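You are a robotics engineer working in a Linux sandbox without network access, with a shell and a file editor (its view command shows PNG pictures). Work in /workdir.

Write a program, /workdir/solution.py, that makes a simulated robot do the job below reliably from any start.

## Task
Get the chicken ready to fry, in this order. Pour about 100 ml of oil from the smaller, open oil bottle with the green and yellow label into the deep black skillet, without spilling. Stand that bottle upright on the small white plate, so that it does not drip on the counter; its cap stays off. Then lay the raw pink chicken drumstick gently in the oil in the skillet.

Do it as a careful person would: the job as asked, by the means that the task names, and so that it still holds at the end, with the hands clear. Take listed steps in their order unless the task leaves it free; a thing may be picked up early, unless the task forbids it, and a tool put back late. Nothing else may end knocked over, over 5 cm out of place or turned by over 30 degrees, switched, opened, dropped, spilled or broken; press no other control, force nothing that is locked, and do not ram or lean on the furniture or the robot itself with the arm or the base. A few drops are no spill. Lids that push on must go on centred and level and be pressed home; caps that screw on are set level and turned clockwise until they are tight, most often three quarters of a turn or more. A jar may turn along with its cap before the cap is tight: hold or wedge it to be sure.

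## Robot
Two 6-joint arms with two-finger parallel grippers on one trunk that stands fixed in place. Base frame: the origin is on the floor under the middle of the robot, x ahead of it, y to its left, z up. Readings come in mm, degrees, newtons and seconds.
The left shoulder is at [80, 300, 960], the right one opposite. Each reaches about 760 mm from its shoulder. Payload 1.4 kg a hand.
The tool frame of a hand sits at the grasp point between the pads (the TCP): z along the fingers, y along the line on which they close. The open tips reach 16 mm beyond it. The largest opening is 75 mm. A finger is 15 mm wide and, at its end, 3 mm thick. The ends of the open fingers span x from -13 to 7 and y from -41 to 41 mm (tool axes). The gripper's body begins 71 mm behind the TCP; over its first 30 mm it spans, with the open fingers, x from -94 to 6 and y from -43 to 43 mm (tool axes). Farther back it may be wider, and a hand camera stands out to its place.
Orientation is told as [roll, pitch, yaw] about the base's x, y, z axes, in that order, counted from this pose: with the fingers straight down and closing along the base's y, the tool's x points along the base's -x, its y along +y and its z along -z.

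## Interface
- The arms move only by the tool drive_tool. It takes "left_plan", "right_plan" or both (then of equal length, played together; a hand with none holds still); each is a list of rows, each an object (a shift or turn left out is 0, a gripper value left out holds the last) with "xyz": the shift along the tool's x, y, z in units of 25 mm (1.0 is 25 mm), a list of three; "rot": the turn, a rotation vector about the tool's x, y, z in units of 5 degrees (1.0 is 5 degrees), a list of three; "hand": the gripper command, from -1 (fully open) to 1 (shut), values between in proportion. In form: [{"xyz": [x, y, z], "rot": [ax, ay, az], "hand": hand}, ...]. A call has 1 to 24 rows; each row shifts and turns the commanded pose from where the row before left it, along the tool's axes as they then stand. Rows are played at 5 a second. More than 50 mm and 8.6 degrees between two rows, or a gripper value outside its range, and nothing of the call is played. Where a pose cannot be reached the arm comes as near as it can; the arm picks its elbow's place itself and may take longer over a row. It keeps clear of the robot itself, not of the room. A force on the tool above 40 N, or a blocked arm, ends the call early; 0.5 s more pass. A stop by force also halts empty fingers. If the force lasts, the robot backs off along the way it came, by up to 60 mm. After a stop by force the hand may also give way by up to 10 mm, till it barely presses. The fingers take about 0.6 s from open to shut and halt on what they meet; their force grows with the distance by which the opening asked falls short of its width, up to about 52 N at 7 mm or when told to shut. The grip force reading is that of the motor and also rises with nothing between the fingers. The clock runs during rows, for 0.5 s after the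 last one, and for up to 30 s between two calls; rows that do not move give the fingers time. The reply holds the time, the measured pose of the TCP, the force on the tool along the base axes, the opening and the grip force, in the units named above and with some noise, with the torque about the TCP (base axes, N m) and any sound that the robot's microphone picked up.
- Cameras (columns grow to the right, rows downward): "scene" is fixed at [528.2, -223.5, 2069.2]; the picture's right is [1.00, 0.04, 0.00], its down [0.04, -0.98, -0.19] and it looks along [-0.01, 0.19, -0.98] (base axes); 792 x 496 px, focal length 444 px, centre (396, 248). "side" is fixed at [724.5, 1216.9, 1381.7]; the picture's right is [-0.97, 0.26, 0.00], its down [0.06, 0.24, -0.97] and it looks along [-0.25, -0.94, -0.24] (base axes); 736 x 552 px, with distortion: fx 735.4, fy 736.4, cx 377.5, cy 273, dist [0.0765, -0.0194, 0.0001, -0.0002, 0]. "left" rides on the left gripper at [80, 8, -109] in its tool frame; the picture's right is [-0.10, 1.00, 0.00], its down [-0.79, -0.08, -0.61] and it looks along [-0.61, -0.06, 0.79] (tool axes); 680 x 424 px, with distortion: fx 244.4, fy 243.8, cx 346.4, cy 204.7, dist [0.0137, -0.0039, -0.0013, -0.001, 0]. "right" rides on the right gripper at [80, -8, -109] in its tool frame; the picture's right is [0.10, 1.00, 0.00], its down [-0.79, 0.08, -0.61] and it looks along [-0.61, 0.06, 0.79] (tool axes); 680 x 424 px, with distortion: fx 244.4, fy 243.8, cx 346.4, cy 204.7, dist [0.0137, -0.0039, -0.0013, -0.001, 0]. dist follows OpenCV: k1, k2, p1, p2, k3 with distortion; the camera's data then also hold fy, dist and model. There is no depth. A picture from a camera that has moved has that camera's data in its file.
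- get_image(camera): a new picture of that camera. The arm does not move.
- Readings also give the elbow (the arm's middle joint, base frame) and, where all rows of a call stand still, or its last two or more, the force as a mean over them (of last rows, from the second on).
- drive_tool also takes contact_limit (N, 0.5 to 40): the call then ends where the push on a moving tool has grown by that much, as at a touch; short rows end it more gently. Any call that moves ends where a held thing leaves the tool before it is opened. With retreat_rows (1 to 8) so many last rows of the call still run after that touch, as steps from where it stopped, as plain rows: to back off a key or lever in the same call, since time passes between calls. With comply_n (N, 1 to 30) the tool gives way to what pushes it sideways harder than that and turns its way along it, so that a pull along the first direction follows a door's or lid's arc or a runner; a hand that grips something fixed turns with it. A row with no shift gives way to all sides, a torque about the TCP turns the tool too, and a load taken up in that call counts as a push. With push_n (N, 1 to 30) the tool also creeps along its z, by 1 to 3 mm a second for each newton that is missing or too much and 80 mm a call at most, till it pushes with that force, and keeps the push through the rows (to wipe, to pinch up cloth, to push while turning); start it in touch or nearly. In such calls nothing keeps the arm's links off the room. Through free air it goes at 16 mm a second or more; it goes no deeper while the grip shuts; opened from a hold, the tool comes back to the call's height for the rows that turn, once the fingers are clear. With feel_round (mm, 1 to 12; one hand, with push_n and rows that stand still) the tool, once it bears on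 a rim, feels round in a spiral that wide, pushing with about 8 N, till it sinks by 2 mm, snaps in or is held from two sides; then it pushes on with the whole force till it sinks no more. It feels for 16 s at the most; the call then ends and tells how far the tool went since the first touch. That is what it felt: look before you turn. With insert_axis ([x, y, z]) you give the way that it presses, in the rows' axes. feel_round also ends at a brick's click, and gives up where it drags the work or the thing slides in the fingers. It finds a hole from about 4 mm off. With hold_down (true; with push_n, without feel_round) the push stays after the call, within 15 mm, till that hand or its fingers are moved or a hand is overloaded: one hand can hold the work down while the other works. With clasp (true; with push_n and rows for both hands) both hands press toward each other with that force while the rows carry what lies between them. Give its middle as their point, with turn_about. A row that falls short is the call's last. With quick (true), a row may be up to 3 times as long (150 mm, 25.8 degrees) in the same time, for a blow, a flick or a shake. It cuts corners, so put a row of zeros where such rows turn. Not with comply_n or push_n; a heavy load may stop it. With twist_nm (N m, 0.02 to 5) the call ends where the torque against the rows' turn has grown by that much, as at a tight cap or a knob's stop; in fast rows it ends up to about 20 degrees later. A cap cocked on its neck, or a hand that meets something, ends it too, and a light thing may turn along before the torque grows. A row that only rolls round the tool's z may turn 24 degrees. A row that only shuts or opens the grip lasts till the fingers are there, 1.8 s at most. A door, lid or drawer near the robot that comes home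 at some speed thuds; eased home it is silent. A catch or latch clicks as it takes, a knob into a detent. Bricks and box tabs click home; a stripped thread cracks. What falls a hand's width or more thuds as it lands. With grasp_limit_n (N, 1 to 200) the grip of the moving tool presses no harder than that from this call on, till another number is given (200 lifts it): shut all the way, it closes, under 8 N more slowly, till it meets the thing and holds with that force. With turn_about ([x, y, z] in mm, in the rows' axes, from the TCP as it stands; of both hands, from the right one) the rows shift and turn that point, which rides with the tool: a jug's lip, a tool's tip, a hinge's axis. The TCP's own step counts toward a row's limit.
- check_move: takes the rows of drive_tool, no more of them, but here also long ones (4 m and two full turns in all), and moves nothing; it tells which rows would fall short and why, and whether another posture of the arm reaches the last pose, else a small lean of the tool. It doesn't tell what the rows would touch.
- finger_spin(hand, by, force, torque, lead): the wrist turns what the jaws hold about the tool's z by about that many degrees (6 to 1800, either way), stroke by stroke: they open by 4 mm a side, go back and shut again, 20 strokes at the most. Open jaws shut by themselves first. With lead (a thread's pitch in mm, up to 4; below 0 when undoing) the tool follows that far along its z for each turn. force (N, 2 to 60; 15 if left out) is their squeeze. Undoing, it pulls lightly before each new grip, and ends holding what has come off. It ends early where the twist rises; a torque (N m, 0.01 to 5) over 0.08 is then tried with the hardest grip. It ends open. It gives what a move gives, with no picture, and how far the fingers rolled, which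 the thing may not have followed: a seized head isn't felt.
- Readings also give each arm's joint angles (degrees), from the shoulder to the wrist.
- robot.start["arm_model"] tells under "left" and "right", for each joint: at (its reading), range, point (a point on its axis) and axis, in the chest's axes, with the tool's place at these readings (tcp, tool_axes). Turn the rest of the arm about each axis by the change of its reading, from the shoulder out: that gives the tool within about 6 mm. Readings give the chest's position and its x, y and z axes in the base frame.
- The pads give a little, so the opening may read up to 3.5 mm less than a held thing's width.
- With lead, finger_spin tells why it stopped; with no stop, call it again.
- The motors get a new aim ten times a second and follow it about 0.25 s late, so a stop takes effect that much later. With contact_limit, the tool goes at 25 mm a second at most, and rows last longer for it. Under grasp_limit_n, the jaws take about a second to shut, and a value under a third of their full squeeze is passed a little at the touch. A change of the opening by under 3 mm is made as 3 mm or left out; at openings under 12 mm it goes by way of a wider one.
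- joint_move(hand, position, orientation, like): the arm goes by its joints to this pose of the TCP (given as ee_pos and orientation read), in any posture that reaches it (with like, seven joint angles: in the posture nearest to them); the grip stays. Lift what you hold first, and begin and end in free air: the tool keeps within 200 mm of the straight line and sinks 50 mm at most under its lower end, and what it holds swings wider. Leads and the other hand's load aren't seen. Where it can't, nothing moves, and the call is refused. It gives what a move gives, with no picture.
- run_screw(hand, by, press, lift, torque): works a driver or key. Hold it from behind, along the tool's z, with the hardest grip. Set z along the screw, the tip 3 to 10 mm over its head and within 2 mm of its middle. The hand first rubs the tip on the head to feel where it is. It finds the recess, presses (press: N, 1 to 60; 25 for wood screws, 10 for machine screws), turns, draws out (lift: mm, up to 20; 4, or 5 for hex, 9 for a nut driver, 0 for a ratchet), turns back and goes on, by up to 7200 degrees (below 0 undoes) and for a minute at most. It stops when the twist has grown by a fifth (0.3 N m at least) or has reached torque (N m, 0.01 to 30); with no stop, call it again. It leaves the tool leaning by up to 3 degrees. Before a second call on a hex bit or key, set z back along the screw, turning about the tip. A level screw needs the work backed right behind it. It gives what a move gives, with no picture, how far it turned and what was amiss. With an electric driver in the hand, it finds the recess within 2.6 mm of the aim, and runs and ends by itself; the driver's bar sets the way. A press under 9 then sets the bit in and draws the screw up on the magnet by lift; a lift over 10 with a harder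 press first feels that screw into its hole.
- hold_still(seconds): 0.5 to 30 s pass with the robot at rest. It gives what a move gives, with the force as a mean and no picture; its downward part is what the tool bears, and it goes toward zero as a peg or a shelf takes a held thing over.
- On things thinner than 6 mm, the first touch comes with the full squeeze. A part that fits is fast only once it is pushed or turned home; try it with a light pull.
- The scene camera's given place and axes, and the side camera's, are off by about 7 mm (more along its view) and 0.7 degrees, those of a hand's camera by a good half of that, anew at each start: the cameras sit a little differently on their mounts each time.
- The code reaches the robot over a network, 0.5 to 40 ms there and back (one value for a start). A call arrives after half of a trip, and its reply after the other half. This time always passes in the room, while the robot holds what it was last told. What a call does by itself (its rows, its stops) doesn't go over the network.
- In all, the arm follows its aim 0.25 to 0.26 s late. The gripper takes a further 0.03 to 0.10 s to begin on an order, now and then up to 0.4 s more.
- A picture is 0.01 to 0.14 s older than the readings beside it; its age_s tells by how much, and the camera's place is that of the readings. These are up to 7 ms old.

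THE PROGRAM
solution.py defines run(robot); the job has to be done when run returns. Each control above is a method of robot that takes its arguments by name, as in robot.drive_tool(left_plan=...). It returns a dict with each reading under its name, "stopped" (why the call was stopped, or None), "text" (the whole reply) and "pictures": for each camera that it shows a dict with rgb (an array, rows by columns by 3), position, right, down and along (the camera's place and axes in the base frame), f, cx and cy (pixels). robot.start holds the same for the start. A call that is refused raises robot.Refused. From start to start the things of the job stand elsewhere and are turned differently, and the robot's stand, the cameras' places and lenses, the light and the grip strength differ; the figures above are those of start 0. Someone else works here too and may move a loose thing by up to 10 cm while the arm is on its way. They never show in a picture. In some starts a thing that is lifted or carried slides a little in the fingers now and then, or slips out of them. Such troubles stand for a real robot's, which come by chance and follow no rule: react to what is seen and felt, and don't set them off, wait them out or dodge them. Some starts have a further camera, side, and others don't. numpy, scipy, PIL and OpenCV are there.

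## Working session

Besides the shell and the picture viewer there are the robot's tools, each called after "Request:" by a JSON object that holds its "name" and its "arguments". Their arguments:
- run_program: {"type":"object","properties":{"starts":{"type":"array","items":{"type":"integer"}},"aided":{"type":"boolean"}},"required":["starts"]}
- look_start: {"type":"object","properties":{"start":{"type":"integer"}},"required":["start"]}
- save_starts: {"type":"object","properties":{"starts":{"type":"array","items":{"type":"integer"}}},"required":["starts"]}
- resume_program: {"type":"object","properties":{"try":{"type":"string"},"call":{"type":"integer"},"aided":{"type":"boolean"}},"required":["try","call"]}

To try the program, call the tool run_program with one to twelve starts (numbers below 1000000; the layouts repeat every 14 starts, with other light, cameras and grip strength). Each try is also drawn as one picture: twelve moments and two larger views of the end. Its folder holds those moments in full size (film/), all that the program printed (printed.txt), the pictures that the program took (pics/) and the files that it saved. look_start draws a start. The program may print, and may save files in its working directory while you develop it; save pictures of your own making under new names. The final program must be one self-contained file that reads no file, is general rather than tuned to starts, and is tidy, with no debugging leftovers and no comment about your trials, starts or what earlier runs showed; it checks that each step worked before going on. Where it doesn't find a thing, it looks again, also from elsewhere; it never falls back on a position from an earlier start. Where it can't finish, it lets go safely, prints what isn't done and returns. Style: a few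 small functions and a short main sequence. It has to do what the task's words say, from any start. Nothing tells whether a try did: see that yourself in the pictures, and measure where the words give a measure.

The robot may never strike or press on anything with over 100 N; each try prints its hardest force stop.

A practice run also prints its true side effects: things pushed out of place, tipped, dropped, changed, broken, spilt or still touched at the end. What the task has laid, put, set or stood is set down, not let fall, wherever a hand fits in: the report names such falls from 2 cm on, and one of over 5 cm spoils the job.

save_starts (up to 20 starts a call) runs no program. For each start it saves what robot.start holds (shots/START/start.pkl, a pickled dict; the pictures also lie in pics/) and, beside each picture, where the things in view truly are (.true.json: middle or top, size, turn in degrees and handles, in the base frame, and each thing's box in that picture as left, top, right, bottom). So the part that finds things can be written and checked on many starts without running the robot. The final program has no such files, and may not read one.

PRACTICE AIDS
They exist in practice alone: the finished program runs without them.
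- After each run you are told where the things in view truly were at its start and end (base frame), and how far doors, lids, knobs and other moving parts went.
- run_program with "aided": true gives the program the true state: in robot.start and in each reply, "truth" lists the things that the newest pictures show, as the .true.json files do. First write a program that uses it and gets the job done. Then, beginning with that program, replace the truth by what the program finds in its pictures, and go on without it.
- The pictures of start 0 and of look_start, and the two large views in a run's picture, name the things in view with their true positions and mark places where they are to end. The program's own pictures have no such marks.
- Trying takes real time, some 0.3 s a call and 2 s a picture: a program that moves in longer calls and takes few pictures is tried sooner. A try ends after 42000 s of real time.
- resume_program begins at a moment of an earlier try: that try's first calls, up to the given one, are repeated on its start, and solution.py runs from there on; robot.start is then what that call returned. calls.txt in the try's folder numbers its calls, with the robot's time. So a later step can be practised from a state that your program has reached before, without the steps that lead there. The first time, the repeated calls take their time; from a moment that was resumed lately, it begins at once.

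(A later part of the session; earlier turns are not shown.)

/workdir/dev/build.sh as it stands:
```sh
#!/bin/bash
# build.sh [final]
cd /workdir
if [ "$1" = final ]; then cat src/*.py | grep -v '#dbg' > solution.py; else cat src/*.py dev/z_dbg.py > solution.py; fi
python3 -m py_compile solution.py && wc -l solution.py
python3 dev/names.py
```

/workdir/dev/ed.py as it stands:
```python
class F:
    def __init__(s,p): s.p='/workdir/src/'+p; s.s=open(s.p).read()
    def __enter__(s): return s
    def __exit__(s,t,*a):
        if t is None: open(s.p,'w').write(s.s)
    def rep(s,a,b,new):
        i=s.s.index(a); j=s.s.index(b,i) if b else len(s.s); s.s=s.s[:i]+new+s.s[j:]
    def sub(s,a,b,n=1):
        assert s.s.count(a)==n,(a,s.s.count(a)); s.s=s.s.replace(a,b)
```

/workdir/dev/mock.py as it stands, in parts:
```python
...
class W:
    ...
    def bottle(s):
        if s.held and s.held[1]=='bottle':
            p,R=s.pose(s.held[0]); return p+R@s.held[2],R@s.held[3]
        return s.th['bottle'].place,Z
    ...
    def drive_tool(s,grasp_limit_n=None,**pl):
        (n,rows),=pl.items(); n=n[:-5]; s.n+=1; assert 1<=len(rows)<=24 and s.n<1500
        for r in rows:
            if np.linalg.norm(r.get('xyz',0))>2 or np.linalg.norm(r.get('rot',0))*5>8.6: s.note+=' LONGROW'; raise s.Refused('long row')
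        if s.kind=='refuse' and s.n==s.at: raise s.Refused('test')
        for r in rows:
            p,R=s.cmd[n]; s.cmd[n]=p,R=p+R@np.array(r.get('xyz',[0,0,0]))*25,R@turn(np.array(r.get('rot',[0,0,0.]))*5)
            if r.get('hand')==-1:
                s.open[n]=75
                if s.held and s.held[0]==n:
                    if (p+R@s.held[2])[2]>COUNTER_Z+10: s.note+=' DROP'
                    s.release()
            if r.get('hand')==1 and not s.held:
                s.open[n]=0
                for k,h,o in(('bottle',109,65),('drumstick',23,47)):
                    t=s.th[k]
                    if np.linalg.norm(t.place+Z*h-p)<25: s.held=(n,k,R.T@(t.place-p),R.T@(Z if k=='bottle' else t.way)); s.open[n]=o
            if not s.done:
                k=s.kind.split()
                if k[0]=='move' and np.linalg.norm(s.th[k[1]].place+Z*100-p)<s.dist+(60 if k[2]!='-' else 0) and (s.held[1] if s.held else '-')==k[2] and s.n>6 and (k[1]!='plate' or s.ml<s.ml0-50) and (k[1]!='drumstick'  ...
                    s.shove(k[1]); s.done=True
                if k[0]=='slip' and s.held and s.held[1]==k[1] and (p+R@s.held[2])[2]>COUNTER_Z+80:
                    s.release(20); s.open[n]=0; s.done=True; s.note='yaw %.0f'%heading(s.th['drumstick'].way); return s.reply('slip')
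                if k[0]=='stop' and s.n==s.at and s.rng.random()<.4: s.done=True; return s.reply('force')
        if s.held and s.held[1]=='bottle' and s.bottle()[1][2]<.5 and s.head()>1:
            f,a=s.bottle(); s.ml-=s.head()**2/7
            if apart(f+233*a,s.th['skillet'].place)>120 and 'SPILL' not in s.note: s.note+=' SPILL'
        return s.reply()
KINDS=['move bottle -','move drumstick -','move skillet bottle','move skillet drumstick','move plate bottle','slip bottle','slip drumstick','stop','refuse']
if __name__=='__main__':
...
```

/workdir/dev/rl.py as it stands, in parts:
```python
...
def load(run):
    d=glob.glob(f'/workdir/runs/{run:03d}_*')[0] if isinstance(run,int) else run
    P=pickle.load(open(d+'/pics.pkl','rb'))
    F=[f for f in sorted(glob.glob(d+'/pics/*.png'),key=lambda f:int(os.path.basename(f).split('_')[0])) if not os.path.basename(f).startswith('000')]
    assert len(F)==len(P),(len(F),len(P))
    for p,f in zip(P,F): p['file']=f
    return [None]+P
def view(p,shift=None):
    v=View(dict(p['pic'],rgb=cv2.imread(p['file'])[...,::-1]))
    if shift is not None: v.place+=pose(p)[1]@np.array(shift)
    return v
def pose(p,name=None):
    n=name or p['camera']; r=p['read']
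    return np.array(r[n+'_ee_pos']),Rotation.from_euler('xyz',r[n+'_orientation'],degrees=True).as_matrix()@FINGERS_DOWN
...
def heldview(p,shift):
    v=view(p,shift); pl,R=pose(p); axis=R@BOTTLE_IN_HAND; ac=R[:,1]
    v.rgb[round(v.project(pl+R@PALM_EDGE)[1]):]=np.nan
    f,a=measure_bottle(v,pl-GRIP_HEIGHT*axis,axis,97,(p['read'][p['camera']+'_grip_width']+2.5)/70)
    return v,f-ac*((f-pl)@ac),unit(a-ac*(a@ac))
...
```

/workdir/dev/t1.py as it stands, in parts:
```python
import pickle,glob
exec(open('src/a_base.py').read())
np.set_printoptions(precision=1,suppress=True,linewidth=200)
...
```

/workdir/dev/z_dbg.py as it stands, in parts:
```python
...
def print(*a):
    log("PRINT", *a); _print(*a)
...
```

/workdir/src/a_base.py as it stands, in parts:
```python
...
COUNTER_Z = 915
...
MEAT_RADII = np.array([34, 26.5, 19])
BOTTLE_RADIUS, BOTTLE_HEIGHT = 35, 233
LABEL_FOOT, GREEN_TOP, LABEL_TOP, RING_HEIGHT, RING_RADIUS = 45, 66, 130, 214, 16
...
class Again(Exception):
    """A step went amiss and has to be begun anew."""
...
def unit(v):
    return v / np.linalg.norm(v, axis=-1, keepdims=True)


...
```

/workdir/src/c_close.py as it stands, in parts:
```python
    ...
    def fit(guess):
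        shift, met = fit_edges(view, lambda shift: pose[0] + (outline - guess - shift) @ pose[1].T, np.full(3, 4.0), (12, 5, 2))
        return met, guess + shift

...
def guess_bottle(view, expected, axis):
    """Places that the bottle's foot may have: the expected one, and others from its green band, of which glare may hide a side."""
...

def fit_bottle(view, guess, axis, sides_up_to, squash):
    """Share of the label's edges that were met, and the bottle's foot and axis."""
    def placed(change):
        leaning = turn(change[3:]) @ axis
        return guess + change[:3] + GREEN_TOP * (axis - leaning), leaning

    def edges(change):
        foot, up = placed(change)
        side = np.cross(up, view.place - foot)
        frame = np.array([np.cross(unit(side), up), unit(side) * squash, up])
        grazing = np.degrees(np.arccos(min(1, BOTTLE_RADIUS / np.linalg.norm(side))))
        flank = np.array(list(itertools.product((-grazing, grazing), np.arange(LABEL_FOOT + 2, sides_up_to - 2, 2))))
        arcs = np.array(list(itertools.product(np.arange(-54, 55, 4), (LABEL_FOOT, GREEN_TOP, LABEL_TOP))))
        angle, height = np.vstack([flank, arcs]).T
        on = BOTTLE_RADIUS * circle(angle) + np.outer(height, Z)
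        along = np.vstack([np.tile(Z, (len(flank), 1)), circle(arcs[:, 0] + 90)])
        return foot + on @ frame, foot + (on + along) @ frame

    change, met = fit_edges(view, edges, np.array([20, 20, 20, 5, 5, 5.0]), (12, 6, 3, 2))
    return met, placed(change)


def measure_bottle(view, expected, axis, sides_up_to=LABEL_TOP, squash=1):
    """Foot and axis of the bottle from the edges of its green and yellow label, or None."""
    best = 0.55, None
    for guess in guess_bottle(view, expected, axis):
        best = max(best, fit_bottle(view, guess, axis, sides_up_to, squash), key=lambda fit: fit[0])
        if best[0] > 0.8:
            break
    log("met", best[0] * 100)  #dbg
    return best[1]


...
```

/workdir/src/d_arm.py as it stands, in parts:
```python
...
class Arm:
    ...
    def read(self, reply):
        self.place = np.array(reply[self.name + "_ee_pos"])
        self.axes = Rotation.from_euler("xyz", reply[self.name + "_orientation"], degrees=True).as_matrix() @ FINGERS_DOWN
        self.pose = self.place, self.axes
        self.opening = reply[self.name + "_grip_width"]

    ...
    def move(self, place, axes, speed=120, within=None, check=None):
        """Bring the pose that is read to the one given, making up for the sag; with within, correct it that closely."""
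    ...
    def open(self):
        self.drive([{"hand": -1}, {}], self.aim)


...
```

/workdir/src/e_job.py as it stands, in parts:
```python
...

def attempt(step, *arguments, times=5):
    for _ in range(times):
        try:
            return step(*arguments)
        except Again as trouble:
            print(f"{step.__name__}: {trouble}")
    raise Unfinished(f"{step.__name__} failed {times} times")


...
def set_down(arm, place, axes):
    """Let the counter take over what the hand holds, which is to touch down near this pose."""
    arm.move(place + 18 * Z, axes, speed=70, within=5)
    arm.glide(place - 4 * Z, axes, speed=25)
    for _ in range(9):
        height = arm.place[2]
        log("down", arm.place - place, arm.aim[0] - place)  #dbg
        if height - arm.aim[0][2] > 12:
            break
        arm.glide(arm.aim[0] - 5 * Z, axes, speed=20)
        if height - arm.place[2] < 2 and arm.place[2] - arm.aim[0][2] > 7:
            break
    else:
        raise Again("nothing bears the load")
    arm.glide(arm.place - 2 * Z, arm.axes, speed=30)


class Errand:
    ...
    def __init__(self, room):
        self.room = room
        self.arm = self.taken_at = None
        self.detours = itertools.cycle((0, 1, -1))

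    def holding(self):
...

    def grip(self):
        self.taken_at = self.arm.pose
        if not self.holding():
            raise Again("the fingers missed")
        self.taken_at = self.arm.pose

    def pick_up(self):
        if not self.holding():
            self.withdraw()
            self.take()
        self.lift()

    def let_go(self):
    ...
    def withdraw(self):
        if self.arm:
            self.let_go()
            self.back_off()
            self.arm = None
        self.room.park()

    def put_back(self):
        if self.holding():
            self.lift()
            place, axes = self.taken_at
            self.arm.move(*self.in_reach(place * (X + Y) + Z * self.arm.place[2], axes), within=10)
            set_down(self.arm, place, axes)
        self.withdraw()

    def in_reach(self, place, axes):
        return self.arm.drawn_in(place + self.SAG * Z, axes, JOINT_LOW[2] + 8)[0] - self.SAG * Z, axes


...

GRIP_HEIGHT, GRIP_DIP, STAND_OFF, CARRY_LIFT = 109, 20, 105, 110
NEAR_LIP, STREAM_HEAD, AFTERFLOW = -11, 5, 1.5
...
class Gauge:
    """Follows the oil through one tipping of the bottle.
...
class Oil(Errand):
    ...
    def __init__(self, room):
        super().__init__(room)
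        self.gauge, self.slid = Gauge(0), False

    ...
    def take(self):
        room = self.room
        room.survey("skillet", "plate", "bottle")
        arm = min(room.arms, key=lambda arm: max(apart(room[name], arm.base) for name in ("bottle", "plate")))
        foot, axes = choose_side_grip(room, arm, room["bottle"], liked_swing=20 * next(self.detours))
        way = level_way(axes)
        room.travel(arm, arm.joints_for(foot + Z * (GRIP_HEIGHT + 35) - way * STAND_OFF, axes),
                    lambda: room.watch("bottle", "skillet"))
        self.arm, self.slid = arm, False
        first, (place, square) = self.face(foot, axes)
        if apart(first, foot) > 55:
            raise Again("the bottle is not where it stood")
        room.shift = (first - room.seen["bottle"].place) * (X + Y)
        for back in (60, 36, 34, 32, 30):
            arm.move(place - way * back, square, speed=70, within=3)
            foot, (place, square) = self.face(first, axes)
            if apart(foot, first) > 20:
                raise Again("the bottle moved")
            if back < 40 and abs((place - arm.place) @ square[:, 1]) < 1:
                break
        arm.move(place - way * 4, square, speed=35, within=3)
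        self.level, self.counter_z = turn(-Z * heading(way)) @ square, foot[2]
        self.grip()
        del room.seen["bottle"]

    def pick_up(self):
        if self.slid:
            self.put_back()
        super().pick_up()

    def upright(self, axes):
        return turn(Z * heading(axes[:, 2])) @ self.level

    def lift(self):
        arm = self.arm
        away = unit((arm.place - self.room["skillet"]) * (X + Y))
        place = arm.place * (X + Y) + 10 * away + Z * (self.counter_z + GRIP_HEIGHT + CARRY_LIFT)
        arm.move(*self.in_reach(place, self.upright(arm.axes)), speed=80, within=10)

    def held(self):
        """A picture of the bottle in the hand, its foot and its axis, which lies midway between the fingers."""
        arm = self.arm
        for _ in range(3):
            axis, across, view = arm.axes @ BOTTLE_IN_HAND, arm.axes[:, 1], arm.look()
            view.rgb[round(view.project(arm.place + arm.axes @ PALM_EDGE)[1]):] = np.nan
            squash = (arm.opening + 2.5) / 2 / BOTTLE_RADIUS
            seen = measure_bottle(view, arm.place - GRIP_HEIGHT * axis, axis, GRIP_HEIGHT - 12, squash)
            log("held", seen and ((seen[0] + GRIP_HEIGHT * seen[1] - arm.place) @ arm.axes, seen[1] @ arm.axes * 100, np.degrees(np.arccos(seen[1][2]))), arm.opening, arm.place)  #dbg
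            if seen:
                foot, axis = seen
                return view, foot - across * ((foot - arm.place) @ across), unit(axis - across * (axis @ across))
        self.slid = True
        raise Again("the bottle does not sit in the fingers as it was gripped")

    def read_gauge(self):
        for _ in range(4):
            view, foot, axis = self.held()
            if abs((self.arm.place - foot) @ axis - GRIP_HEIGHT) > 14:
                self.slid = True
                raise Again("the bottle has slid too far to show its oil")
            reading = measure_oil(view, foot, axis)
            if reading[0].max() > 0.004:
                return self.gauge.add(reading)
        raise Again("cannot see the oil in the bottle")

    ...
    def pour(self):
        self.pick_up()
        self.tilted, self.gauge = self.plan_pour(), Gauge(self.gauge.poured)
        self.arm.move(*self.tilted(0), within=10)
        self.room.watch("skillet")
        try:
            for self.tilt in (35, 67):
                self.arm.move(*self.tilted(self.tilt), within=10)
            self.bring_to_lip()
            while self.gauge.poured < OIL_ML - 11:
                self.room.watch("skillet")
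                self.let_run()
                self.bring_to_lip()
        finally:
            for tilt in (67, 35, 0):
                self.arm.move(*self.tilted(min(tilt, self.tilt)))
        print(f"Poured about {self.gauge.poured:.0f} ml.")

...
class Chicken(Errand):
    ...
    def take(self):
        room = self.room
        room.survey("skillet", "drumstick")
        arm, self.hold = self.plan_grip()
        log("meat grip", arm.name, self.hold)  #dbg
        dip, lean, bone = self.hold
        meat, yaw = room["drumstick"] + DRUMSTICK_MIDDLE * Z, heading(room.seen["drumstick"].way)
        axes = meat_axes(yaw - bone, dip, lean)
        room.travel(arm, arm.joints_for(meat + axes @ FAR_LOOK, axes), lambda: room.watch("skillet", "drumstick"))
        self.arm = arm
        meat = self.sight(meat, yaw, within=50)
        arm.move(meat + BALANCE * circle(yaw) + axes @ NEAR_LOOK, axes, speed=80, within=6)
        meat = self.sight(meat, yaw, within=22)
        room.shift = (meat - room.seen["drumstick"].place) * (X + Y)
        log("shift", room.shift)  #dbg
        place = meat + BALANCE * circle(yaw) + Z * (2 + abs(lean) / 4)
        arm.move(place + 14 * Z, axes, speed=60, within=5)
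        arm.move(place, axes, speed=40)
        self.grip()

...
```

View /tmp/m.png

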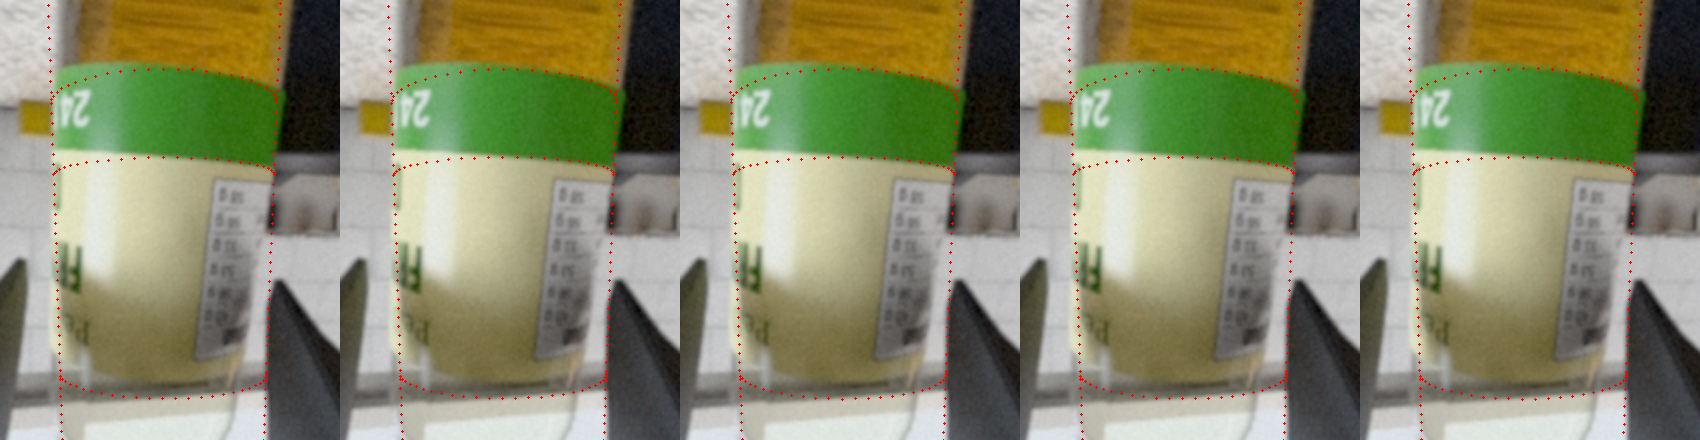

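```bash
cd /workdir && cp -r src dev/src_bak3 && PYTHONPATH=dev python3 - <<'EOF'
from ed import F
with F('c_close.py') as f:
    f.sub('def fit_bottle(view, guess, axis, sides_up_to, squash):','def fit_bottle(view, guess, axis, sides_up_to, squash, reaches):')
    f.sub('np.array([20, 20, 20, 5, 5, 5.0]), (12, 6, 3, 2))','np.array([20, 20, 20, 5, 5, 5.0]), reaches)')
    f.sub('''    for guess in guess_bottle(view, expected, axis):
        best = max(best, fit_bottle(view, guess, axis, sides_up_to, squash), key=lambda fit: fit[0])
''','''    for reaches, guess in itertools.product([(12, 6, 3, 2), (5, 3, 2)], guess_bottle(view, expected, axis)):
        best = max(best, fit_bottle(view, guess, axis, sides_up_to, squash, reaches), key=lambda fit: fit[0])
''')
EOF
cat > dev/t9.py <<'EOF'
exec(open('/workdir/dev/rl.py').read())
import re
M=[]
def log(*a):
    if a[0]=='met': M.append(a[1])
vec=lambda s:np.array(s.split(),float)
T=[]
for d in sorted(glob.glob('/workdir/runs/02[1-3]_*')):
    P=load(d); ls=open(d+'/log.txt').read().splitlines(); out=[]; sh=None; last=None; first=None
    for a,b in zip(ls,ls[1:]):
        w=a.split()
        if len(w)>2 and w[2]=='camera' and sh is None: sh=vec(re.search(r'\[(.*)\]',a).group(1))
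        if len(w)>3 and w[2]=='met':
            m=float(w[3]); p=P[int(w[1][1:])]
            if ' held ' in b:
                if m<=80 and ' held (' in b:
                    t=time.process_time(); v,f,ax=heldview(p,sh); T.append(time.process_time()-t)
                    pl,R=pose(p)
                    old=[vec(x) for x in re.findall(r'\[(.*?)\]',b)[:2]]
                    if M[-1]>m+2: out.append('H%.0f>%.0f d%.1f a%.1f'%(m,M[-1],np.linalg.norm(((f+109*ax-pl)@R-old[0])[[0,2]]),np.linalg.norm((ax@R*100-old[1])[[0,2]])*.57))
                elif ' held None' in b:
                    try: heldview(p,sh); out.append('NONE->%.0f'%M[-1])
                    except TypeError: out.append('none')
            else:
                old=[vec(x) for x in re.findall(r'\[(.*?)\]',b)[:2]] or last
                last=old
                if m<=80:
                    r=measure_bottle(view(p,sh),old[0]+(2,-3,2),Z)
                    out.append('F%.0f>%.0f'%(m,M[-1])+(' %s %s'%(r[0]-old[0],(r[1]*100-old[1])[:2]*.57) if r and abs(M[-1]-m)>3 else ''))
    print(d[-12:],' | '.join(out),flush=True)
print(np.percentile(T,[10,50,90,100])*1000)
EOF
OMP_NUM_THREADS=1 python3 dev/t9.py
```

```text
s/021_start0 
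/021_start10 
/021_start12 F71>71 | H78>82 d0.1 a0.1 | H78>82 d0.1 a0.1 | H77>82 d0.0 a0.1 | H78>81 d0.0 a0.0
/021_start13 F78>81 [-0.  -0.2  0.3] [-0.3  0.2]
s/021_start2 F78>81 [-0.   0.1  0. ] [0. 0.]
s/021_start5 F66>72 [0.1 0.1 0. ] [-0. -0.]
s/021_start6 
s/021_start7 F70>73
s/021_start9 F76>78
022_start101 F70>72
022_start102 F78>80 | F79>79 | H73>77 d0.1 a0.0
022_start106 F78>78 | H78>82 d0.1 a0.0 | F64>66
022_start109 H79>81 d0.1 a0.0 | H76>80 d0.1 a0.0 | H73>78 d0.1 a0.2 | H79>83 d0.1 a0.0 | H77>80 d0.1 a0.1 | H76>83 d0.0 a0.1 | H78>82 d0.0 a0.1 | H77>83 d0.1 a0.0 | H78>80 d0.1 a0.1 | H78>82 d0.0 a0.0
022_start113 F56>85 [-10.8  -0.2  -5. ] [ 8.3 -1.7] | F80>88 [-0.1 -0.9 -0.1] [0.1 0.1]
022_start114 F75>79 [-0.1 -0.1 -0. ] [0. 0.]
022_start117 F74>75 | F78>78
022_start125 none | none | none | F78>79
023_start101 F55>80 [-0.4  0.6  0.1] [ 0.1 -0.1] | F79>80 | F76>76 | H79>81 d6.5 a3.5 | H80>82 d6.5 a3.6
023_start102 F79>80 | F79>80 | none | none | none
023_start106 F79>78 | H77>85 d0.1 a0.1 | H78>86 d0.0 a0.0 | H79>87 d0.1 a0.0 | H76>80 d0.1 a0.0 | H76>86 d0.1 a0.0 | H76>89 d0.1 a0.1 | H74>83 d0.1 a0.1 | H74>84 d0.0 a0.0 | H77>85 d0.0 a0.1 | H78>84 d0.0 a0.1 | H78>85 d0.1 a0.0 | H77>81 d0.0 a0.0 | H76>82 d0.1 a0.1 | H76>85 d0.1 a0.2 | H77>82 d0.0 a0.0 | H78>83 d0.1 a0.0 | H78>85 d0.1 a0.1 | H78>83 d0.1 a0.1 | H76>85 d0.0 a0.1 | H78>85 d0.0 a0.1 | H80>85 d0.1 a0.1
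023_start109 H78>81 d0.0 a0.1
023_start113 
023_start117 F78>78 | H78>83 d0.0 a0.0
/023_start12 F78>78 | F74>74
s/023_start7 
[325.7 446.9 503.5 583.9]
```

```bash
cd /workdir && PYTHONPATH=dev python3 - <<'EOF'
from ed import F
with F('e_job.py') as f:
    f.sub('GRIP_HEIGHT, GRIP_DIP, STAND_OFF, CARRY_LIFT = 109, 20, 105, 110','GRIP_HEIGHT, GRIP_DIP, STAND_OFF, CARRY_LIFT, LONGEST_SLIDE = 109, 20, 105, 110, 45')
    f.sub('        self.arm, self.slid = arm, False\n','        self.arm = arm\n')
    f.sub('''    def pick_up(self):
        if self.slid:
            self.put_back()
        super().pick_up()

''','')
    f.sub('''        arm.move(*self.in_reach(place, self.upright(arm.axes)), speed=80, within=10)

    def held(self):
        """A picture of the bottle in the hand, its foot and its axis, which lies midway between the fingers."""
''','''        arm.move(*self.in_reach(place, self.upright(arm.axes)), speed=80, within=10)
        self.held()
        if self.slid:
            arm.move(*self.in_reach(place + LONGEST_SLIDE * Z, arm.axes), speed=80)

    def held(self):
        """A picture of the bottle in the hand, its foot and its axis. Notes whether it has slid in the fingers."""
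''')
    f.sub('''            if seen:
                foot, axis = seen
                return view, foot - across * ((foot - arm.place) @ across), unit(axis - across * (axis @ across))
        self.slid = True
        raise Again("the bottle does not sit in the fingers as it was gripped")
''','''            if seen:
                break
        foot, axis = seen or (arm.place - (GRIP_HEIGHT + LONGEST_SLIDE) * axis, axis)
        self.slid = abs((arm.place - foot) @ axis - GRIP_HEIGHT) > 14
        return view, foot - across * ((foot - arm.place) @ across), unit(axis - across * (axis @ across))
''')
    f.sub('''            if abs((self.arm.place - foot) @ axis - GRIP_HEIGHT) > 14:
                self.slid = True
                raise Again("the bottle has slid too far to show its oil")
''','''            if self.slid:
                break
''')
    f.sub('''        self.pick_up()
        self.tilted, self.gauge''','''        self.pick_up()
        if self.slid:
            self.put_back()
            raise Again("the bottle has slid in the fingers")
        self.tilted, self.gauge''')
    f.sub('    for _ in range(9):\n        height','    for _ in range(14):\n        height')
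EOF
sed -n '/def lift(self):/,/def plan_pour/p' src/e_job.py | head -50; dev/build.sh
```

```text
    def lift(self):
        arm = self.arm
        away = unit((arm.place - self.room["skillet"]) * (X + Y))
        place = arm.place * (X + Y) + 10 * away + Z * (self.counter_z + GRIP_HEIGHT + CARRY_LIFT)
        arm.move(*self.in_reach(place, self.upright(arm.axes)), speed=80, within=10)
        self.held()
        if self.slid:
            arm.move(*self.in_reach(place + LONGEST_SLIDE * Z, arm.axes), speed=80)

    def held(self):
        """A picture of the bottle in the hand, its foot and its axis. Notes whether it has slid in the fingers."""
        arm = self.arm
        for _ in range(3):
            axis, across, view = arm.axes @ BOTTLE_IN_HAND, arm.axes[:, 1], arm.look()
            view.rgb[round(view.project(arm.place + arm.axes @ PALM_EDGE)[1]):] = np.nan
            squash = (arm.opening + 2.5) / 2 / BOTTLE_RADIUS
            seen = measure_bottle(view, arm.place - GRIP_HEIGHT * axis, axis, GRIP_HEIGHT - 12, squash)
            log("held", seen and ((seen[0] + GRIP_HEIGHT * seen[1] - arm.place) @ arm.axes, seen[1] @ arm.axes * 100, np.degrees(np.arccos(seen[1][2]))), arm.opening, arm.place)  #dbg
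            if seen:
                break
        foot, axis = seen or (arm.place - (GRIP_HEIGHT + LONGEST_SLIDE) * axis, axis)
        self.slid = abs((arm.place - foot) @ axis - GRIP_HEIGHT) > 14
        return view, foot - across * ((foot - arm.place) @ across), unit(axis - across * (axis @ across))

    def read_gauge(self):
        for _ in range(4):
            view, foot, axis = self.held()
            if self.slid:
                break
            reading = measure_oil(view, foot, axis)
            if reading[0].max() > 0.004:
                return self.gauge.add(reading)
        raise Again("cannot see the oil in the bottle")

    def plan_pour(self):
    def lift(self):
        place = self.arm.place * (X + Y) + Z * (self.taken_at[0][2] + MEAT_LIFT)
        self.arm.move(*self.in_reach(place, self.arm.axes), speed=80, within=8)

    def lies_in_oil(self):
        self.withdraw()
        self.room.survey("skillet", "drumstick")
        log("drumstick off centre", self.room["drumstick"] - self.room["skillet"])  #dbg
        return apart(self.room["drumstick"], self.room["skillet"]) < SKILLET_FLOOR_RADIUS - 15

    def lay(self):
        if not self.holding() and self.lies_in_oil():
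            if self.laid:
                return
            raise Unfinished("it fell into the skillet instead of being laid there")
1128 solution.py
unused: []
```

```bash
cd /workdir && PYTHONPATH=dev python3 - <<'EOF'
from ed import F
with F('e_job.py') as f:
    f.sub('GRIP_HEIGHT, GRIP_DIP, STAND_OFF, CARRY_LIFT, LONGEST_SLIDE = 109, 20, 105, 110, 45','GRIP_HEIGHT, GRIP_DIP, STAND_OFF, CARRY_LIFT, SLIDE_LIMIT = 109, 20, 105, 110, 14')
    f.sub('''        self.arm = self.taken_at = None
''','''        self.arm = self.taken_at = None
        self.slide = 0
''')
    f.sub('''    def grip(self):
        self.taken_at = self.arm.pose
''','''    def grip(self):
        self.taken_at, self.slide = self.arm.pose, 0
''')
    f.sub('''            set_down(self.arm, place, axes)
        self.withdraw()''','''            set_down(self.arm, place + self.slide * Z, axes)
        self.withdraw()''')
    f.sub('self.gauge, self.slid = Gauge(0), False','self.gauge = Gauge(0)')
    f.sub('''        arm.move(*self.in_reach(place, self.upright(arm.axes)), speed=80, within=10)
        self.held()
        if self.slid:
            arm.move(*self.in_reach(place + LONGEST_SLIDE * Z, arm.axes), speed=80)
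''','''        arm.move(*self.in_reach(place + self.slide * Z, self.upright(arm.axes)), speed=80, within=10)
        self.held()
        if self.slide > SLIDE_LIMIT:
            arm.move(*self.in_reach(place + self.slide * Z, arm.axes), speed=80)
''')
    f.sub('''"""A picture of the bottle in the hand, its foot and its axis. Notes whether it has slid in the fingers."""
''','''"""A picture of the bottle in the hand, its foot and its axis; notes how far it has slid in the fingers.

        With its label out of sight it is taken to have slid down to its shoulder.
        """
''')
    f.sub('''(arm.place - (GRIP_HEIGHT + LONGEST_SLIDE) * axis, axis)
        self.slid = abs((arm.place - foot) @ axis - GRIP_HEIGHT) > 14
''','''(arm.place - BOTTLE_SHOULDER * axis, axis)
        self.slide = (arm.place - foot) @ axis - GRIP_HEIGHT
''')
    f.sub('''            if self.slid:
                break
''','''            if abs(self.slide) > SLIDE_LIMIT:
                break
''')
    f.sub('''        if self.slid:
            self.put_back()''','''        if abs(self.slide) > SLIDE_LIMIT - 2:
            self.put_back()''')
with F('a_base.py') as f:
    f.sub('BOTTLE_RADIUS, BOTTLE_HEIGHT = 35, 233','BOTTLE_RADIUS, BOTTLE_SHOULDER, BOTTLE_HEIGHT = 35, 155, 233')
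EOF
grep -n "slid\b" src/e_job.py; dev/build.sh
python3 - <<'EOF'
import glob,re,numpy as np
for L in sorted(glob.glob('/workdir/runs/02[1-9]_*/log.txt')):
    s=[]
    for b in open(L):
        if ' held (' in b:
            o,a=[np.array(x.split(),float) for x in re.findall(r'\[(.*?)\]',b)[:2]]; s.append(-o@a/100)
    print(L.split('/')[-2],'%.0f..%.0f last %.0f'%(min(s),max(s),s[-1]),end=' | ')
EOF
```

```text
192:        """A picture of the bottle in the hand, its foot and its axis; notes how far it has slid in the fingers.
194:        With its label out of sight it is taken to have slid down to its shoulder.
272:            raise Again("the bottle has slid in the fingers")
1132 solution.py
unused: []
021_start0 -2..-1 last -2 | 021_start10 4..5 last 5 | 021_start12 6..7 last 7 | 021_start13 0..1 last 0 | 021_start2 4..14 last 6 | 021_start5 3..4 last 4 | 021_start6 2..3 last 3 | 021_start7 0..2 last 2 | 021_start9 4..6 last 6 | 022_start101 1..1 last 1 | 022_start102 -0..7 last 7 | 022_start106 2..7 last 7 | 022_start109 2..4 last 2 | 022_start113 -1..-0 last -1 | 022_start114 1..4 last 4 | 022_start117 2..3 last 3 | 022_start125 1..7 last 7 | 023_start101 -1..1 last -1 | 023_start102 7..8 last 7 | 023_start106 1..2 last 2 | 023_start109 2..3 last 3 | 023_start113 -2..-1 last -1 | 023_start117 1..2 last 1 | 023_start12 8..9 last 8 | 023_start7 -1..-0 last -1 | 
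```

```bash
cd /workdir && PYTHONPATH=dev python3 - <<'EOF'
from ed import F
with F('e_job.py') as f:
    f.sub('''        self.pick_up()
        if abs(self.slide) > SLIDE_LIMIT - 2:
            self.put_back()
            raise Again''','''        if self.has_slid():
            self.put_back()
        self.pick_up()
        if self.has_slid():
            raise Again''')
    f.sub('''            if abs(self.slide) > SLIDE_LIMIT:
''','''            if self.has_slid():
''')
    f.sub('''        if self.slide > SLIDE_LIMIT:
''','''        if self.has_slid():
''')
    f.sub('''    def read_gauge(self):''','''    def has_slid(self):
        return abs(self.slide) > SLIDE_LIMIT

    def read_gauge(self):''')
    f.sub('''def attempt(step, *arguments, times=5):
    for _ in range(times):
        try:
            return step(*arguments)''','''def attempt(step, times=7):
    for _ in range(times):
        try:
            return step()''')
EOF
python3 - <<'EOF'
p='/workdir/dev/mock.py'; s=open(p).read()
s=s.replace("""                if k[0]=='stop' and""","""                if k[0]=='slide' and s.held and s.held[1]=='bottle' and (p+R@s.held[2])[2]>COUNTER_Z+80 and s.bottle()[1][2]>.9 and (k[1]=='early' or s.ml<s.ml0-50):
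                    s.held=(n,'bottle',s.held[2]-s.held[3]*s.rng.uniform(15,45),s.held[3]); s.done=True
                if k[0]=='stop' and""").replace("'stop','refuse']","'stop','refuse','slide early','slide late']")
open(p,'w').write(s)
EOF
dev/build.sh; export OMP_NUM_THREADS=1; python3 dev/mock.py 0 28 slide; python3 dev/mock.py 0 28 slip;  python3 dev/mock.py 0 14 refuse
```

```text
1136 solution.py
unused: []
{'slide early': '14/14', 'slide late': '14/14'}
{'slip bottle': '14/14', 'slip drumstick': '14/14'}
{'refuse': '14/14'}<string>:834: RuntimeWarning: invalid value encountered in arccos
<string>:834: RuntimeWarning: invalid value encountered in arccos
<string>:834: RuntimeWarning: invalid value encountered in arccos
```

Request:
{"name": "run_program", "arguments": {"starts": [100,104,105,107,108,110,111,112]}}

```text
start 100: the program ran to its end; ended at 201 s after 170 calls; force stops 0; side effects: none; picture: runs/024_start100/film.png
truly, at the start (base frame, mm): oil bottle middle [565.0, -179.0, 1031.0], turned 0.0 degrees; deep skillet middle [570.0, 61.0, 962.0], turned -176.0 degrees; side plate middle [535.0, -362.0, 925.0], turned -153.0 degrees; chicken drumstick middle [532.0, 287.0, 938.0], turned 0.0 degrees; chicken tray middle [550.0, 330.0, 929.0], turned 90.0 degrees; biscuit middle [448.0, 535.0, 931.0]; right pan cupboard drawer middle [587.0, 320.0, 783.0], slid to 0.0 (shut 0.0, open 360.0); right baking cupboard drawer middle [587.0, -458.0, 783.0], slid to 0.0 (shut 0.0, open 360.0); biscuit middle [567.0, 531.0, 931.0]; biscuit middle [448.0, 630.0, 931.0]; left baking cupboard drawer middle [587.0, -83.0, 783.0], slid to 0.0 (shut 0.0, open 360.0); biscuit middle [564.0, 628.0, 931.0]; baking sheet middle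 [512.0, 678.0, 926.0], turned -1.0 degrees
truly, at the end (base frame, mm): oil bottle middle [522.0, -360.0, 1038.0], turned -52.0 degrees; deep skillet middle [570.0, 61.0, 962.0], turned -176.0 degrees; side plate middle [535.0, -362.0, 925.0], turned -153.0 degrees; chicken drumstick middle [641.0, 100.0, 939.0], turned -42.0 degrees; biscuit middle [448.0, 535.0, 931.0]; chicken tray middle [550.0, 331.0, 929.0], turned 90.0 degrees; biscuit middle [448.0, 630.0, 931.0]; biscuit middle [567.0, 531.0, 931.0]
truly, parts that move: right pan cupboard drawer slides from 0 (shut) to 360 (open) mm: 0 at the start, 0 to 0 on the way, 0 at the end; right baking cupboard drawer slides from 0 (shut) to 360 (open) mm: 0 at the start, 0 to 0 on the way, 0 at the end; left baking cupboard drawer slides from 0 (shut) to 360 (open) mm: 0 at the start, 0 to 0 on the way, 0 at the end
pour: stopped in row 11 (right hand): the held thing left the tool; the commanded pose is now the measured one
Poured about 89 ml.

start 104: the program ran to its end; ended at 174 s after 171 calls; force stops 0; side effects: none; picture: runs/024_start104/film.png
truly, at the start (base frame, mm): oil bottle middle [565.0, -129.0, 1031.0], turned 0.0 degrees; deep skillet middle [691.0, 39.0, 962.0], turned 0.0 degrees; side plate middle [571.0, -303.0, 925.0], turned -89.0 degrees; chicken drumstick middle [535.0, 338.0, 938.0], turned 0.0 degrees; chicken tray middle [553.0, 382.0, 929.0], turned 90.0 degrees; right pan cupboard drawer middle [587.0, 370.0, 783.0], slid to 0.0 (shut 0.0, open 360.0); biscuit middle [448.0, 585.0, 931.0]; right baking cupboard drawer middle [587.0, -408.0, 783.0], slid to 0.0 (shut 0.0, open 360.0); biscuit middle [567.0, 581.0, 931.0]; left baking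 cupboard drawer middle [587.0, -33.0, 783.0], slid to 0.0 (shut 0.0, open 360.0); biscuit middle [448.0, 680.0, 931.0]; sour cream tub middle [550.0, -650.0, 954.0], turned 0.0 degrees; lid middle [550.0, -650.0, 991.0], turned 0.0 degrees
truly, at the end (base frame, mm): oil bottle middle [570.0, -300.0, 1038.0], turned -16.0 degrees; deep skillet middle [691.0, 39.0, 962.0], turned 0.0 degrees; side plate middle [571.0, -303.0, 925.0], turned -89.0 degrees; chicken drumstick middle [570.0, 45.0, 939.0], turned -29.0 degrees; chicken tray middle [553.0, 381.0, 929.0], turned 90.0 degrees; biscuit middle [448.0, 585.0, 931.0]; biscuit middle [567.0, 581.0, 931.0]; biscuit middle [448.0, 680.0, 931.0]; lid middle [550.0, -650.0, 991.0], turned 0.0 degrees; sour cream tub middle [550.0, -650.0, 954.0], turned 0.0 degrees; right pan cupboard drawer middle [587.0, 370.0, 783.0], slid to 0.0 (shut 0.0, open 360.0)
truly, parts that move: right pan cupboard drawer slides from 0 (shut) to 360 (open) mm: 0 at the start, 0 to 0 on the way, 0 at the end; right baking cupboard drawer slides from 0 (shut) to 360 (open) mm: 0 at the start, 0 to 0 on the way, 0 at the end; left baking cupboard drawer slides from 0 (shut) to 360 (open) mm: 0 at the start, 0 to 0 on the way, 0 at the end
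Poured about 106 ml.

start 105: the program ran to its end; ended at 171 s after 164 calls; force stops 0; side effects: none; picture: runs/024_start105/film.png
truly, at the start (base frame, mm): oil bottle middle [474.0, -198.0, 1031.0], turned 84.0 degrees; deep skillet middle [691.0, 39.0, 962.0], turned 0.0 degrees; side plate middle [530.0, -391.0, 925.0], turned -6.0 degrees; chicken drumstick middle [532.0, 337.0, 938.0], turned 0.0 degrees; chicken tray middle [550.0, 380.0, 929.0], turned 90.0 degrees; right pan cupboard drawer middle [587.0, 370.0, 783.0], slid to 0.0 (shut 0.0, open 360.0); right baking cupboard drawer middle [587.0, -408.0, 783.0], slid to 0.0 (shut 0.0, open 360.0); biscuit middle [448.0, 585.0, 931.0]; biscuit middle [567.0, 581.0, 931.0]; left baking cupboard drawer middle [587.0, -33.0, 783.0], slid to 0.0 (shut 0.0, open 360.0); biscuit middle [448.0, 680.0, 931.0]; sour cream tub middle [550.0, -650.0, 954.0], turned 0.0 degrees; lid middle [550.0, -650.0, 991.0], turned 0.0 degrees
truly, at the end (base frame, mm): oil bottle middle [531.0, -390.0, 1038.0], turned 62.0 degrees; deep skillet middle [691.0, 39.0, 962.0], turned 0.0 degrees; side plate middle [530.0, -391.0, 925.0], turned -6.0 degrees; chicken drumstick middle [565.0, 42.0, 939.0], turned -29.0 degrees; chicken tray middle [550.0, 379.0, 929.0], turned 90.0 degrees; biscuit middle [448.0, 585.0, 931.0]; biscuit middle [567.0, 581.0, 931.0]; lid middle [550.0, -650.0, 991.0], turned 0.0 degrees; biscuit middle [448.0, 680.0, 931.0]
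truly, parts that move: right pan cupboard drawer slides from 0 (shut) to 360 (open) mm: 0 at the start, 0 to 0 on the way, 0 at the end; right baking cupboard drawer slides from 0 (shut) to 360 (open) mm: 0 at the start, 0 to 0 on the way, 0 at the end; left baking cupboard drawer slides from 0 (shut) to 360 (open) mm: 0 at the start, 0 to 0 on the way, 0 at the end
Poured about 99 ml.

start 107: the program ran to its end; ended at 173 s after 163 calls; force stops 0; side effects: none; picture: runs/024_start107/film.png
truly, at the start (base frame, mm): oil bottle middle [515.0, -129.0, 1031.0], turned 0.0 degrees; deep skillet middle [641.0, 39.0, 962.0], turned 0.0 degrees; side plate middle [479.0, -322.0, 925.0], turned -66.0 degrees; chicken drumstick middle [482.0, 337.0, 938.0], turned 0.0 degrees; chicken tray middle [500.0, 380.0, 929.0], turned 90.0 degrees; biscuit middle [398.0, 585.0, 931.0]; lid middle [500.0, -650.0, 991.0], turned 0.0 degrees; sour cream tub middle [500.0, -650.0, 954.0], turned 0.0 degrees; right pan cupboard drawer middle [537.0, 370.0, 783.0], slid to 0.0 (shut 0.0, open 360.0); biscuit middle [517.0, 581.0, 931.0]; right baking cupboard drawer middle [537.0, -408.0, 783.0], slid to 0.0 (shut 0.0, open 360.0); biscuit middle [398.0, 680.0, 931.0]; biscuit middle [514.0, 678.0, 931.0]
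truly, at the end (base frame, mm): oil bottle middle [462.0, -311.0, 1038.0], turned -33.0 degrees; deep skillet middle [641.0, 39.0, 962.0], turned 0.0 degrees; side plate middle [479.0, -322.0, 925.0], turned -67.0 degrees; chicken drumstick middle [512.0, 39.0, 939.0], turned -31.0 degrees; chicken tray middle [500.0, 378.0, 929.0], turned 90.0 degrees; biscuit middle [398.0, 585.0, 931.0]; biscuit middle [517.0, 581.0, 931.0]; lid middle [500.0, -650.0, 991.0], turned 0.0 degrees; biscuit middle [398.0, 680.0, 931.0]; sour cream tub middle [500.0, -650.0, 954.0], turned 0.0 degrees; right baking cupboard drawer middle [537.0, -408.0, 783.0], slid to 0.0 (shut 0.0, open 360.0); right pan cupboard drawer middle [537.0, 370.0, 783.0], slid to 0.0 (shut 0.0, open 360.0)
truly, parts that move: right pan cupboard drawer slides from 0 (shut) to 360 (open) mm: 0 at the start, 0 to 0 on the way, 0 at the end; right baking cupboard drawer slides from 0 (shut) to 360 (open) mm: 0 at the start, 0 to 0 on the way, 0 at the end; left baking cupboard drawer slides from 0 (shut) to 360 (open) mm: 0 at the start, 0 to 0 on the way, 0 at the end
Poured about 99 ml.

start 108: the program ran to its end; ended at 158 s after 152 calls; force stops 0; side effects: none; picture: runs/024_start108/film.png
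truly, at the start (base frame, mm): oil bottle middle [437.0, -154.0, 1031.0], turned 78.0 degrees; deep skillet middle [691.0, 39.0, 962.0], turned 0.0 degrees; side plate middle [495.0, -352.0, 925.0], turned -2.0 degrees; chicken drumstick middle [532.0, 337.0, 938.0], turned 0.0 degrees; chicken tray middle [550.0, 380.0, 929.0], turned 90.0 degrees; right pan cupboard drawer middle [587.0, 370.0, 783.0], slid to 0.0 (shut 0.0, open 360.0); biscuit middle [448.0, 585.0, 931.0]; right baking cupboard drawer middle [587.0, -408.0, 783.0], slid to 0.0 (shut 0.0, open 360.0); left baking cupboard drawer middle [587.0, -33.0, 783.0], slid to 0.0 (shut 0.0, open 360.0); biscuit middle [567.0, 581.0, 931.0]; biscuit middle [448.0, 680.0, 931.0]
truly, at the end (base frame, mm): oil bottle middle [408.0, -170.0, 1031.0], turned 83.0 degrees; deep skillet middle [691.0, 39.0, 962.0], turned 0.0 degrees; side plate middle [495.0, -352.0, 925.0], turned -2.0 degrees; chicken drumstick middle [532.0, 337.0, 938.0], turned 0.0 degrees; chicken tray middle [550.0, 380.0, 929.0], turned 90.0 degrees; biscuit middle [448.0, 585.0, 931.0]; biscuit middle [567.0, 581.0, 931.0]; biscuit middle [448.0, 680.0, 931.0]; lid middle [550.0, -650.0, 991.0], turned 0.0 degrees
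truly, parts that move: right pan cupboard drawer slides from 0 (shut) to 360 (open) mm: 0 at the start, 0 to 0 on the way, 0 at the end; right baking cupboard drawer slides from 0 (shut) to 360 (open) mm: 0 at the start, 0 to 0 on the way, 0 at the end; left baking cupboard drawer slides from 0 (shut) to 360 (open) mm: 0 at the start, 0 to 0 on the way, 0 at the end
pour: stopped in row 10 (right hand): the held thing left the tool; the commanded pose is now the measured one
Poured about 104 ml.
Not done: stand the bottle on the plate, lay the drumstick in the oil (the right arm has no room for the approach).

start 110: the program ran to its end; ended at 198 s after 174 calls; force stops 0; side effects: none; picture: runs/024_start110/film.png
truly, at the start (base frame, mm): oil bottle middle [309.0, -561.0, 1031.0], turned -45.0 degrees; deep skillet middle [516.0, -531.0, 962.0], turned -45.0 degrees; side plate middle [128.0, -650.0, 925.0], turned 103.0 degrees; chicken drumstick middle [614.0, -209.0, 938.0], turned -45.0 degrees; left baking cupboard drawer middle [392.0, -509.0, 783.0], slid to 0.0 (shut 0.0, open 360.0); right baking cupboard drawer middle [126.0, -774.0, 783.0], slid to 0.0 (shut 0.0, open 360.0); wooden spoon middle [382.0, -877.0, 923.0], turned 138.0 degrees; potato masher middle [297.0, -948.0, 945.0], turned 131.0 degrees
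truly, at the end (base frame, mm): oil bottle middle [135.0, -653.0, 1038.0], turned -67.0 degrees; deep skillet middle [516.0, -531.0, 962.0], turned -45.0 degrees; side plate middle [128.0, -650.0, 925.0], turned 103.0 degrees; chicken drumstick middle [422.0, -433.0, 939.0], turned -12.0 degrees; left baking cupboard drawer middle [392.0, -509.0, 783.0], slid to 0.0 (shut 0.0, open 360.0); chicken tray middle [657.0, -191.0, 929.0], turned 45.0 degrees
truly, parts that move: left baking cupboard drawer slides from 0 (shut) to 360 (open) mm: 0 at the start, 0 to 0 on the way, 0 at the end; right baking cupboard drawer slides from 0 (shut) to 360 (open) mm: 0 at the start, 0 to 0 on the way, 0 at the end; right pan cupboard drawer slides from 0 (shut) to 360 (open) mm: 0 at the start, 0 to 0 on the way, 0 at the end; left pan cupboard drawer slides from 0 (shut) to 360 (open) mm: 0 at the start, 0 to 0 on the way, 0 at the end
Poured about 93 ml.
lay: stopped in row 8 (right hand): the held thing left the tool; the commanded pose is now the measured one

start 111: the program ran to its end; ended at 179 s after 174 calls; force stops 0; side effects: none; picture: runs/024_start111/film.png
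truly, at the start (base frame, mm): oil bottle middle [704.0, -155.0, 1031.0], turned 8.0 degrees; deep skillet middle [741.0, 39.0, 962.0], turned 0.0 degrees; side plate middle [580.0, -352.0, 925.0], turned 140.0 degrees; chicken drumstick middle [582.0, 337.0, 938.0], turned 0.0 degrees; chicken tray middle [600.0, 380.0, 929.0], turned 90.0 degrees; biscuit middle [498.0, 585.0, 931.0]; right pan cupboard drawer middle [637.0, 370.0, 783.0], slid to 0.0 (shut 0.0, open 360.0); right baking cupboard drawer middle [637.0, -408.0, 783.0], slid to 0.0 (shut 0.0, open 360.0); biscuit middle [617.0, 581.0, 931.0]; biscuit middle [498.0, 680.0, 931.0]; left baking cupboard drawer middle [637.0, -33.0, 783.0], slid to 0.0 (shut 0.0, open 360.0)
truly, at the end (base frame, mm): oil bottle middle [574.0, -353.0, 1038.0], turned -15.0 degrees; deep skillet middle [741.0, 39.0, 962.0], turned 0.0 degrees; side plate middle [580.0, -352.0, 925.0], turned 140.0 degrees; chicken drumstick middle [607.0, 12.0, 939.0], turned -12.0 degrees; biscuit middle [498.0, 585.0, 931.0]; chicken tray middle [600.0, 379.0, 929.0], turned 90.0 degrees
truly, parts that move: right pan cupboard drawer slides from 0 (shut) to 360 (open) mm: 0 at the start, 0 to 0 on the way, 0 at the end; right baking cupboard drawer slides from 0 (shut) to 360 (open) mm: 0 at the start, 0 to 0 on the way, 0 at the end; left baking cupboard drawer slides from 0 (shut) to 360 (open) mm: 0 at the start, 0 to 0 on the way, 0 at the end; left pan cupboard drawer slides from 0 (shut) to 360 (open) mm: 0 at the start, 0 to 0 on the way, 0 at the end
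Poured about 105 ml.

start 112: the program ran to its end; ended at 231 s after 214 calls; force stops 0; side effects: none; picture: runs/024_start112/film.png
truly, at the start (base frame, mm): oil bottle middle [492.0, -184.0, 1031.0], turned -31.0 degrees; deep skillet middle [691.0, 39.0, 962.0], turned 0.0 degrees; side plate middle [514.0, -379.0, 925.0], turned 104.0 degrees; chicken drumstick middle [532.0, 337.0, 938.0], turned 0.0 degrees; chicken tray middle [550.0, 380.0, 929.0], turned 90.0 degrees; right pan cupboard drawer middle [587.0, 370.0, 783.0], slid to 0.0 (shut 0.0, open 360.0); right baking cupboard drawer middle [587.0, -408.0, 783.0], slid to 0.0 (shut 0.0, open 360.0); biscuit middle [448.0, 585.0, 931.0]; biscuit middle [567.0, 581.0, 931.0]; left baking cupboard drawer middle [587.0, -33.0, 783.0], slid to 0.0 (shut 0.0, open 360.0); biscuit middle [448.0, 680.0, 931.0]; sour cream tub middle [550.0, -650.0, 954.0], turned 0.0 degrees
truly, at the end (base frame, mm): oil bottle middle [503.0, -378.0, 1038.0], turned -79.0 degrees; deep skillet middle [691.0, 39.0, 962.0], turned 0.0 degrees; side plate middle [514.0, -379.0, 925.0], turned 104.0 degrees; chicken drumstick middle [566.0, 37.0, 939.0], turned -30.0 degrees; chicken tray middle [550.0, 379.0, 929.0], turned 90.0 degrees; biscuit middle [448.0, 585.0, 931.0]; lid middle [550.0, -650.0, 991.0], turned 0.0 degrees; biscuit middle [567.0, 581.0, 931.0]; biscuit middle [448.0, 680.0, 931.0]; sour cream tub middle [550.0, -650.0, 954.0], turned 0.0 degrees
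truly, parts that move: right pan cupboard drawer slides from 0 (shut) to 360 (open) mm: 0 at the start, 0 to 0 on the way, 0 at the end; right baking cupboard drawer slides from 0 (shut) to 360 (open) mm: 0 at the start, 0 to 0 on the way, 0 at the end; left baking cupboard drawer slides from 0 (shut) to 360 (open) mm: 0 at the start, 0 to 0 on the way, 0 at the end
pour: the bottle has slid in the fingers
pour: stopped in row 8 (right hand): the held thing left the tool; the commanded pose is now the measured one
Poured about 103 ml.
stand_on_plate: the plate moved
stand_on_plate: the plate moved
```

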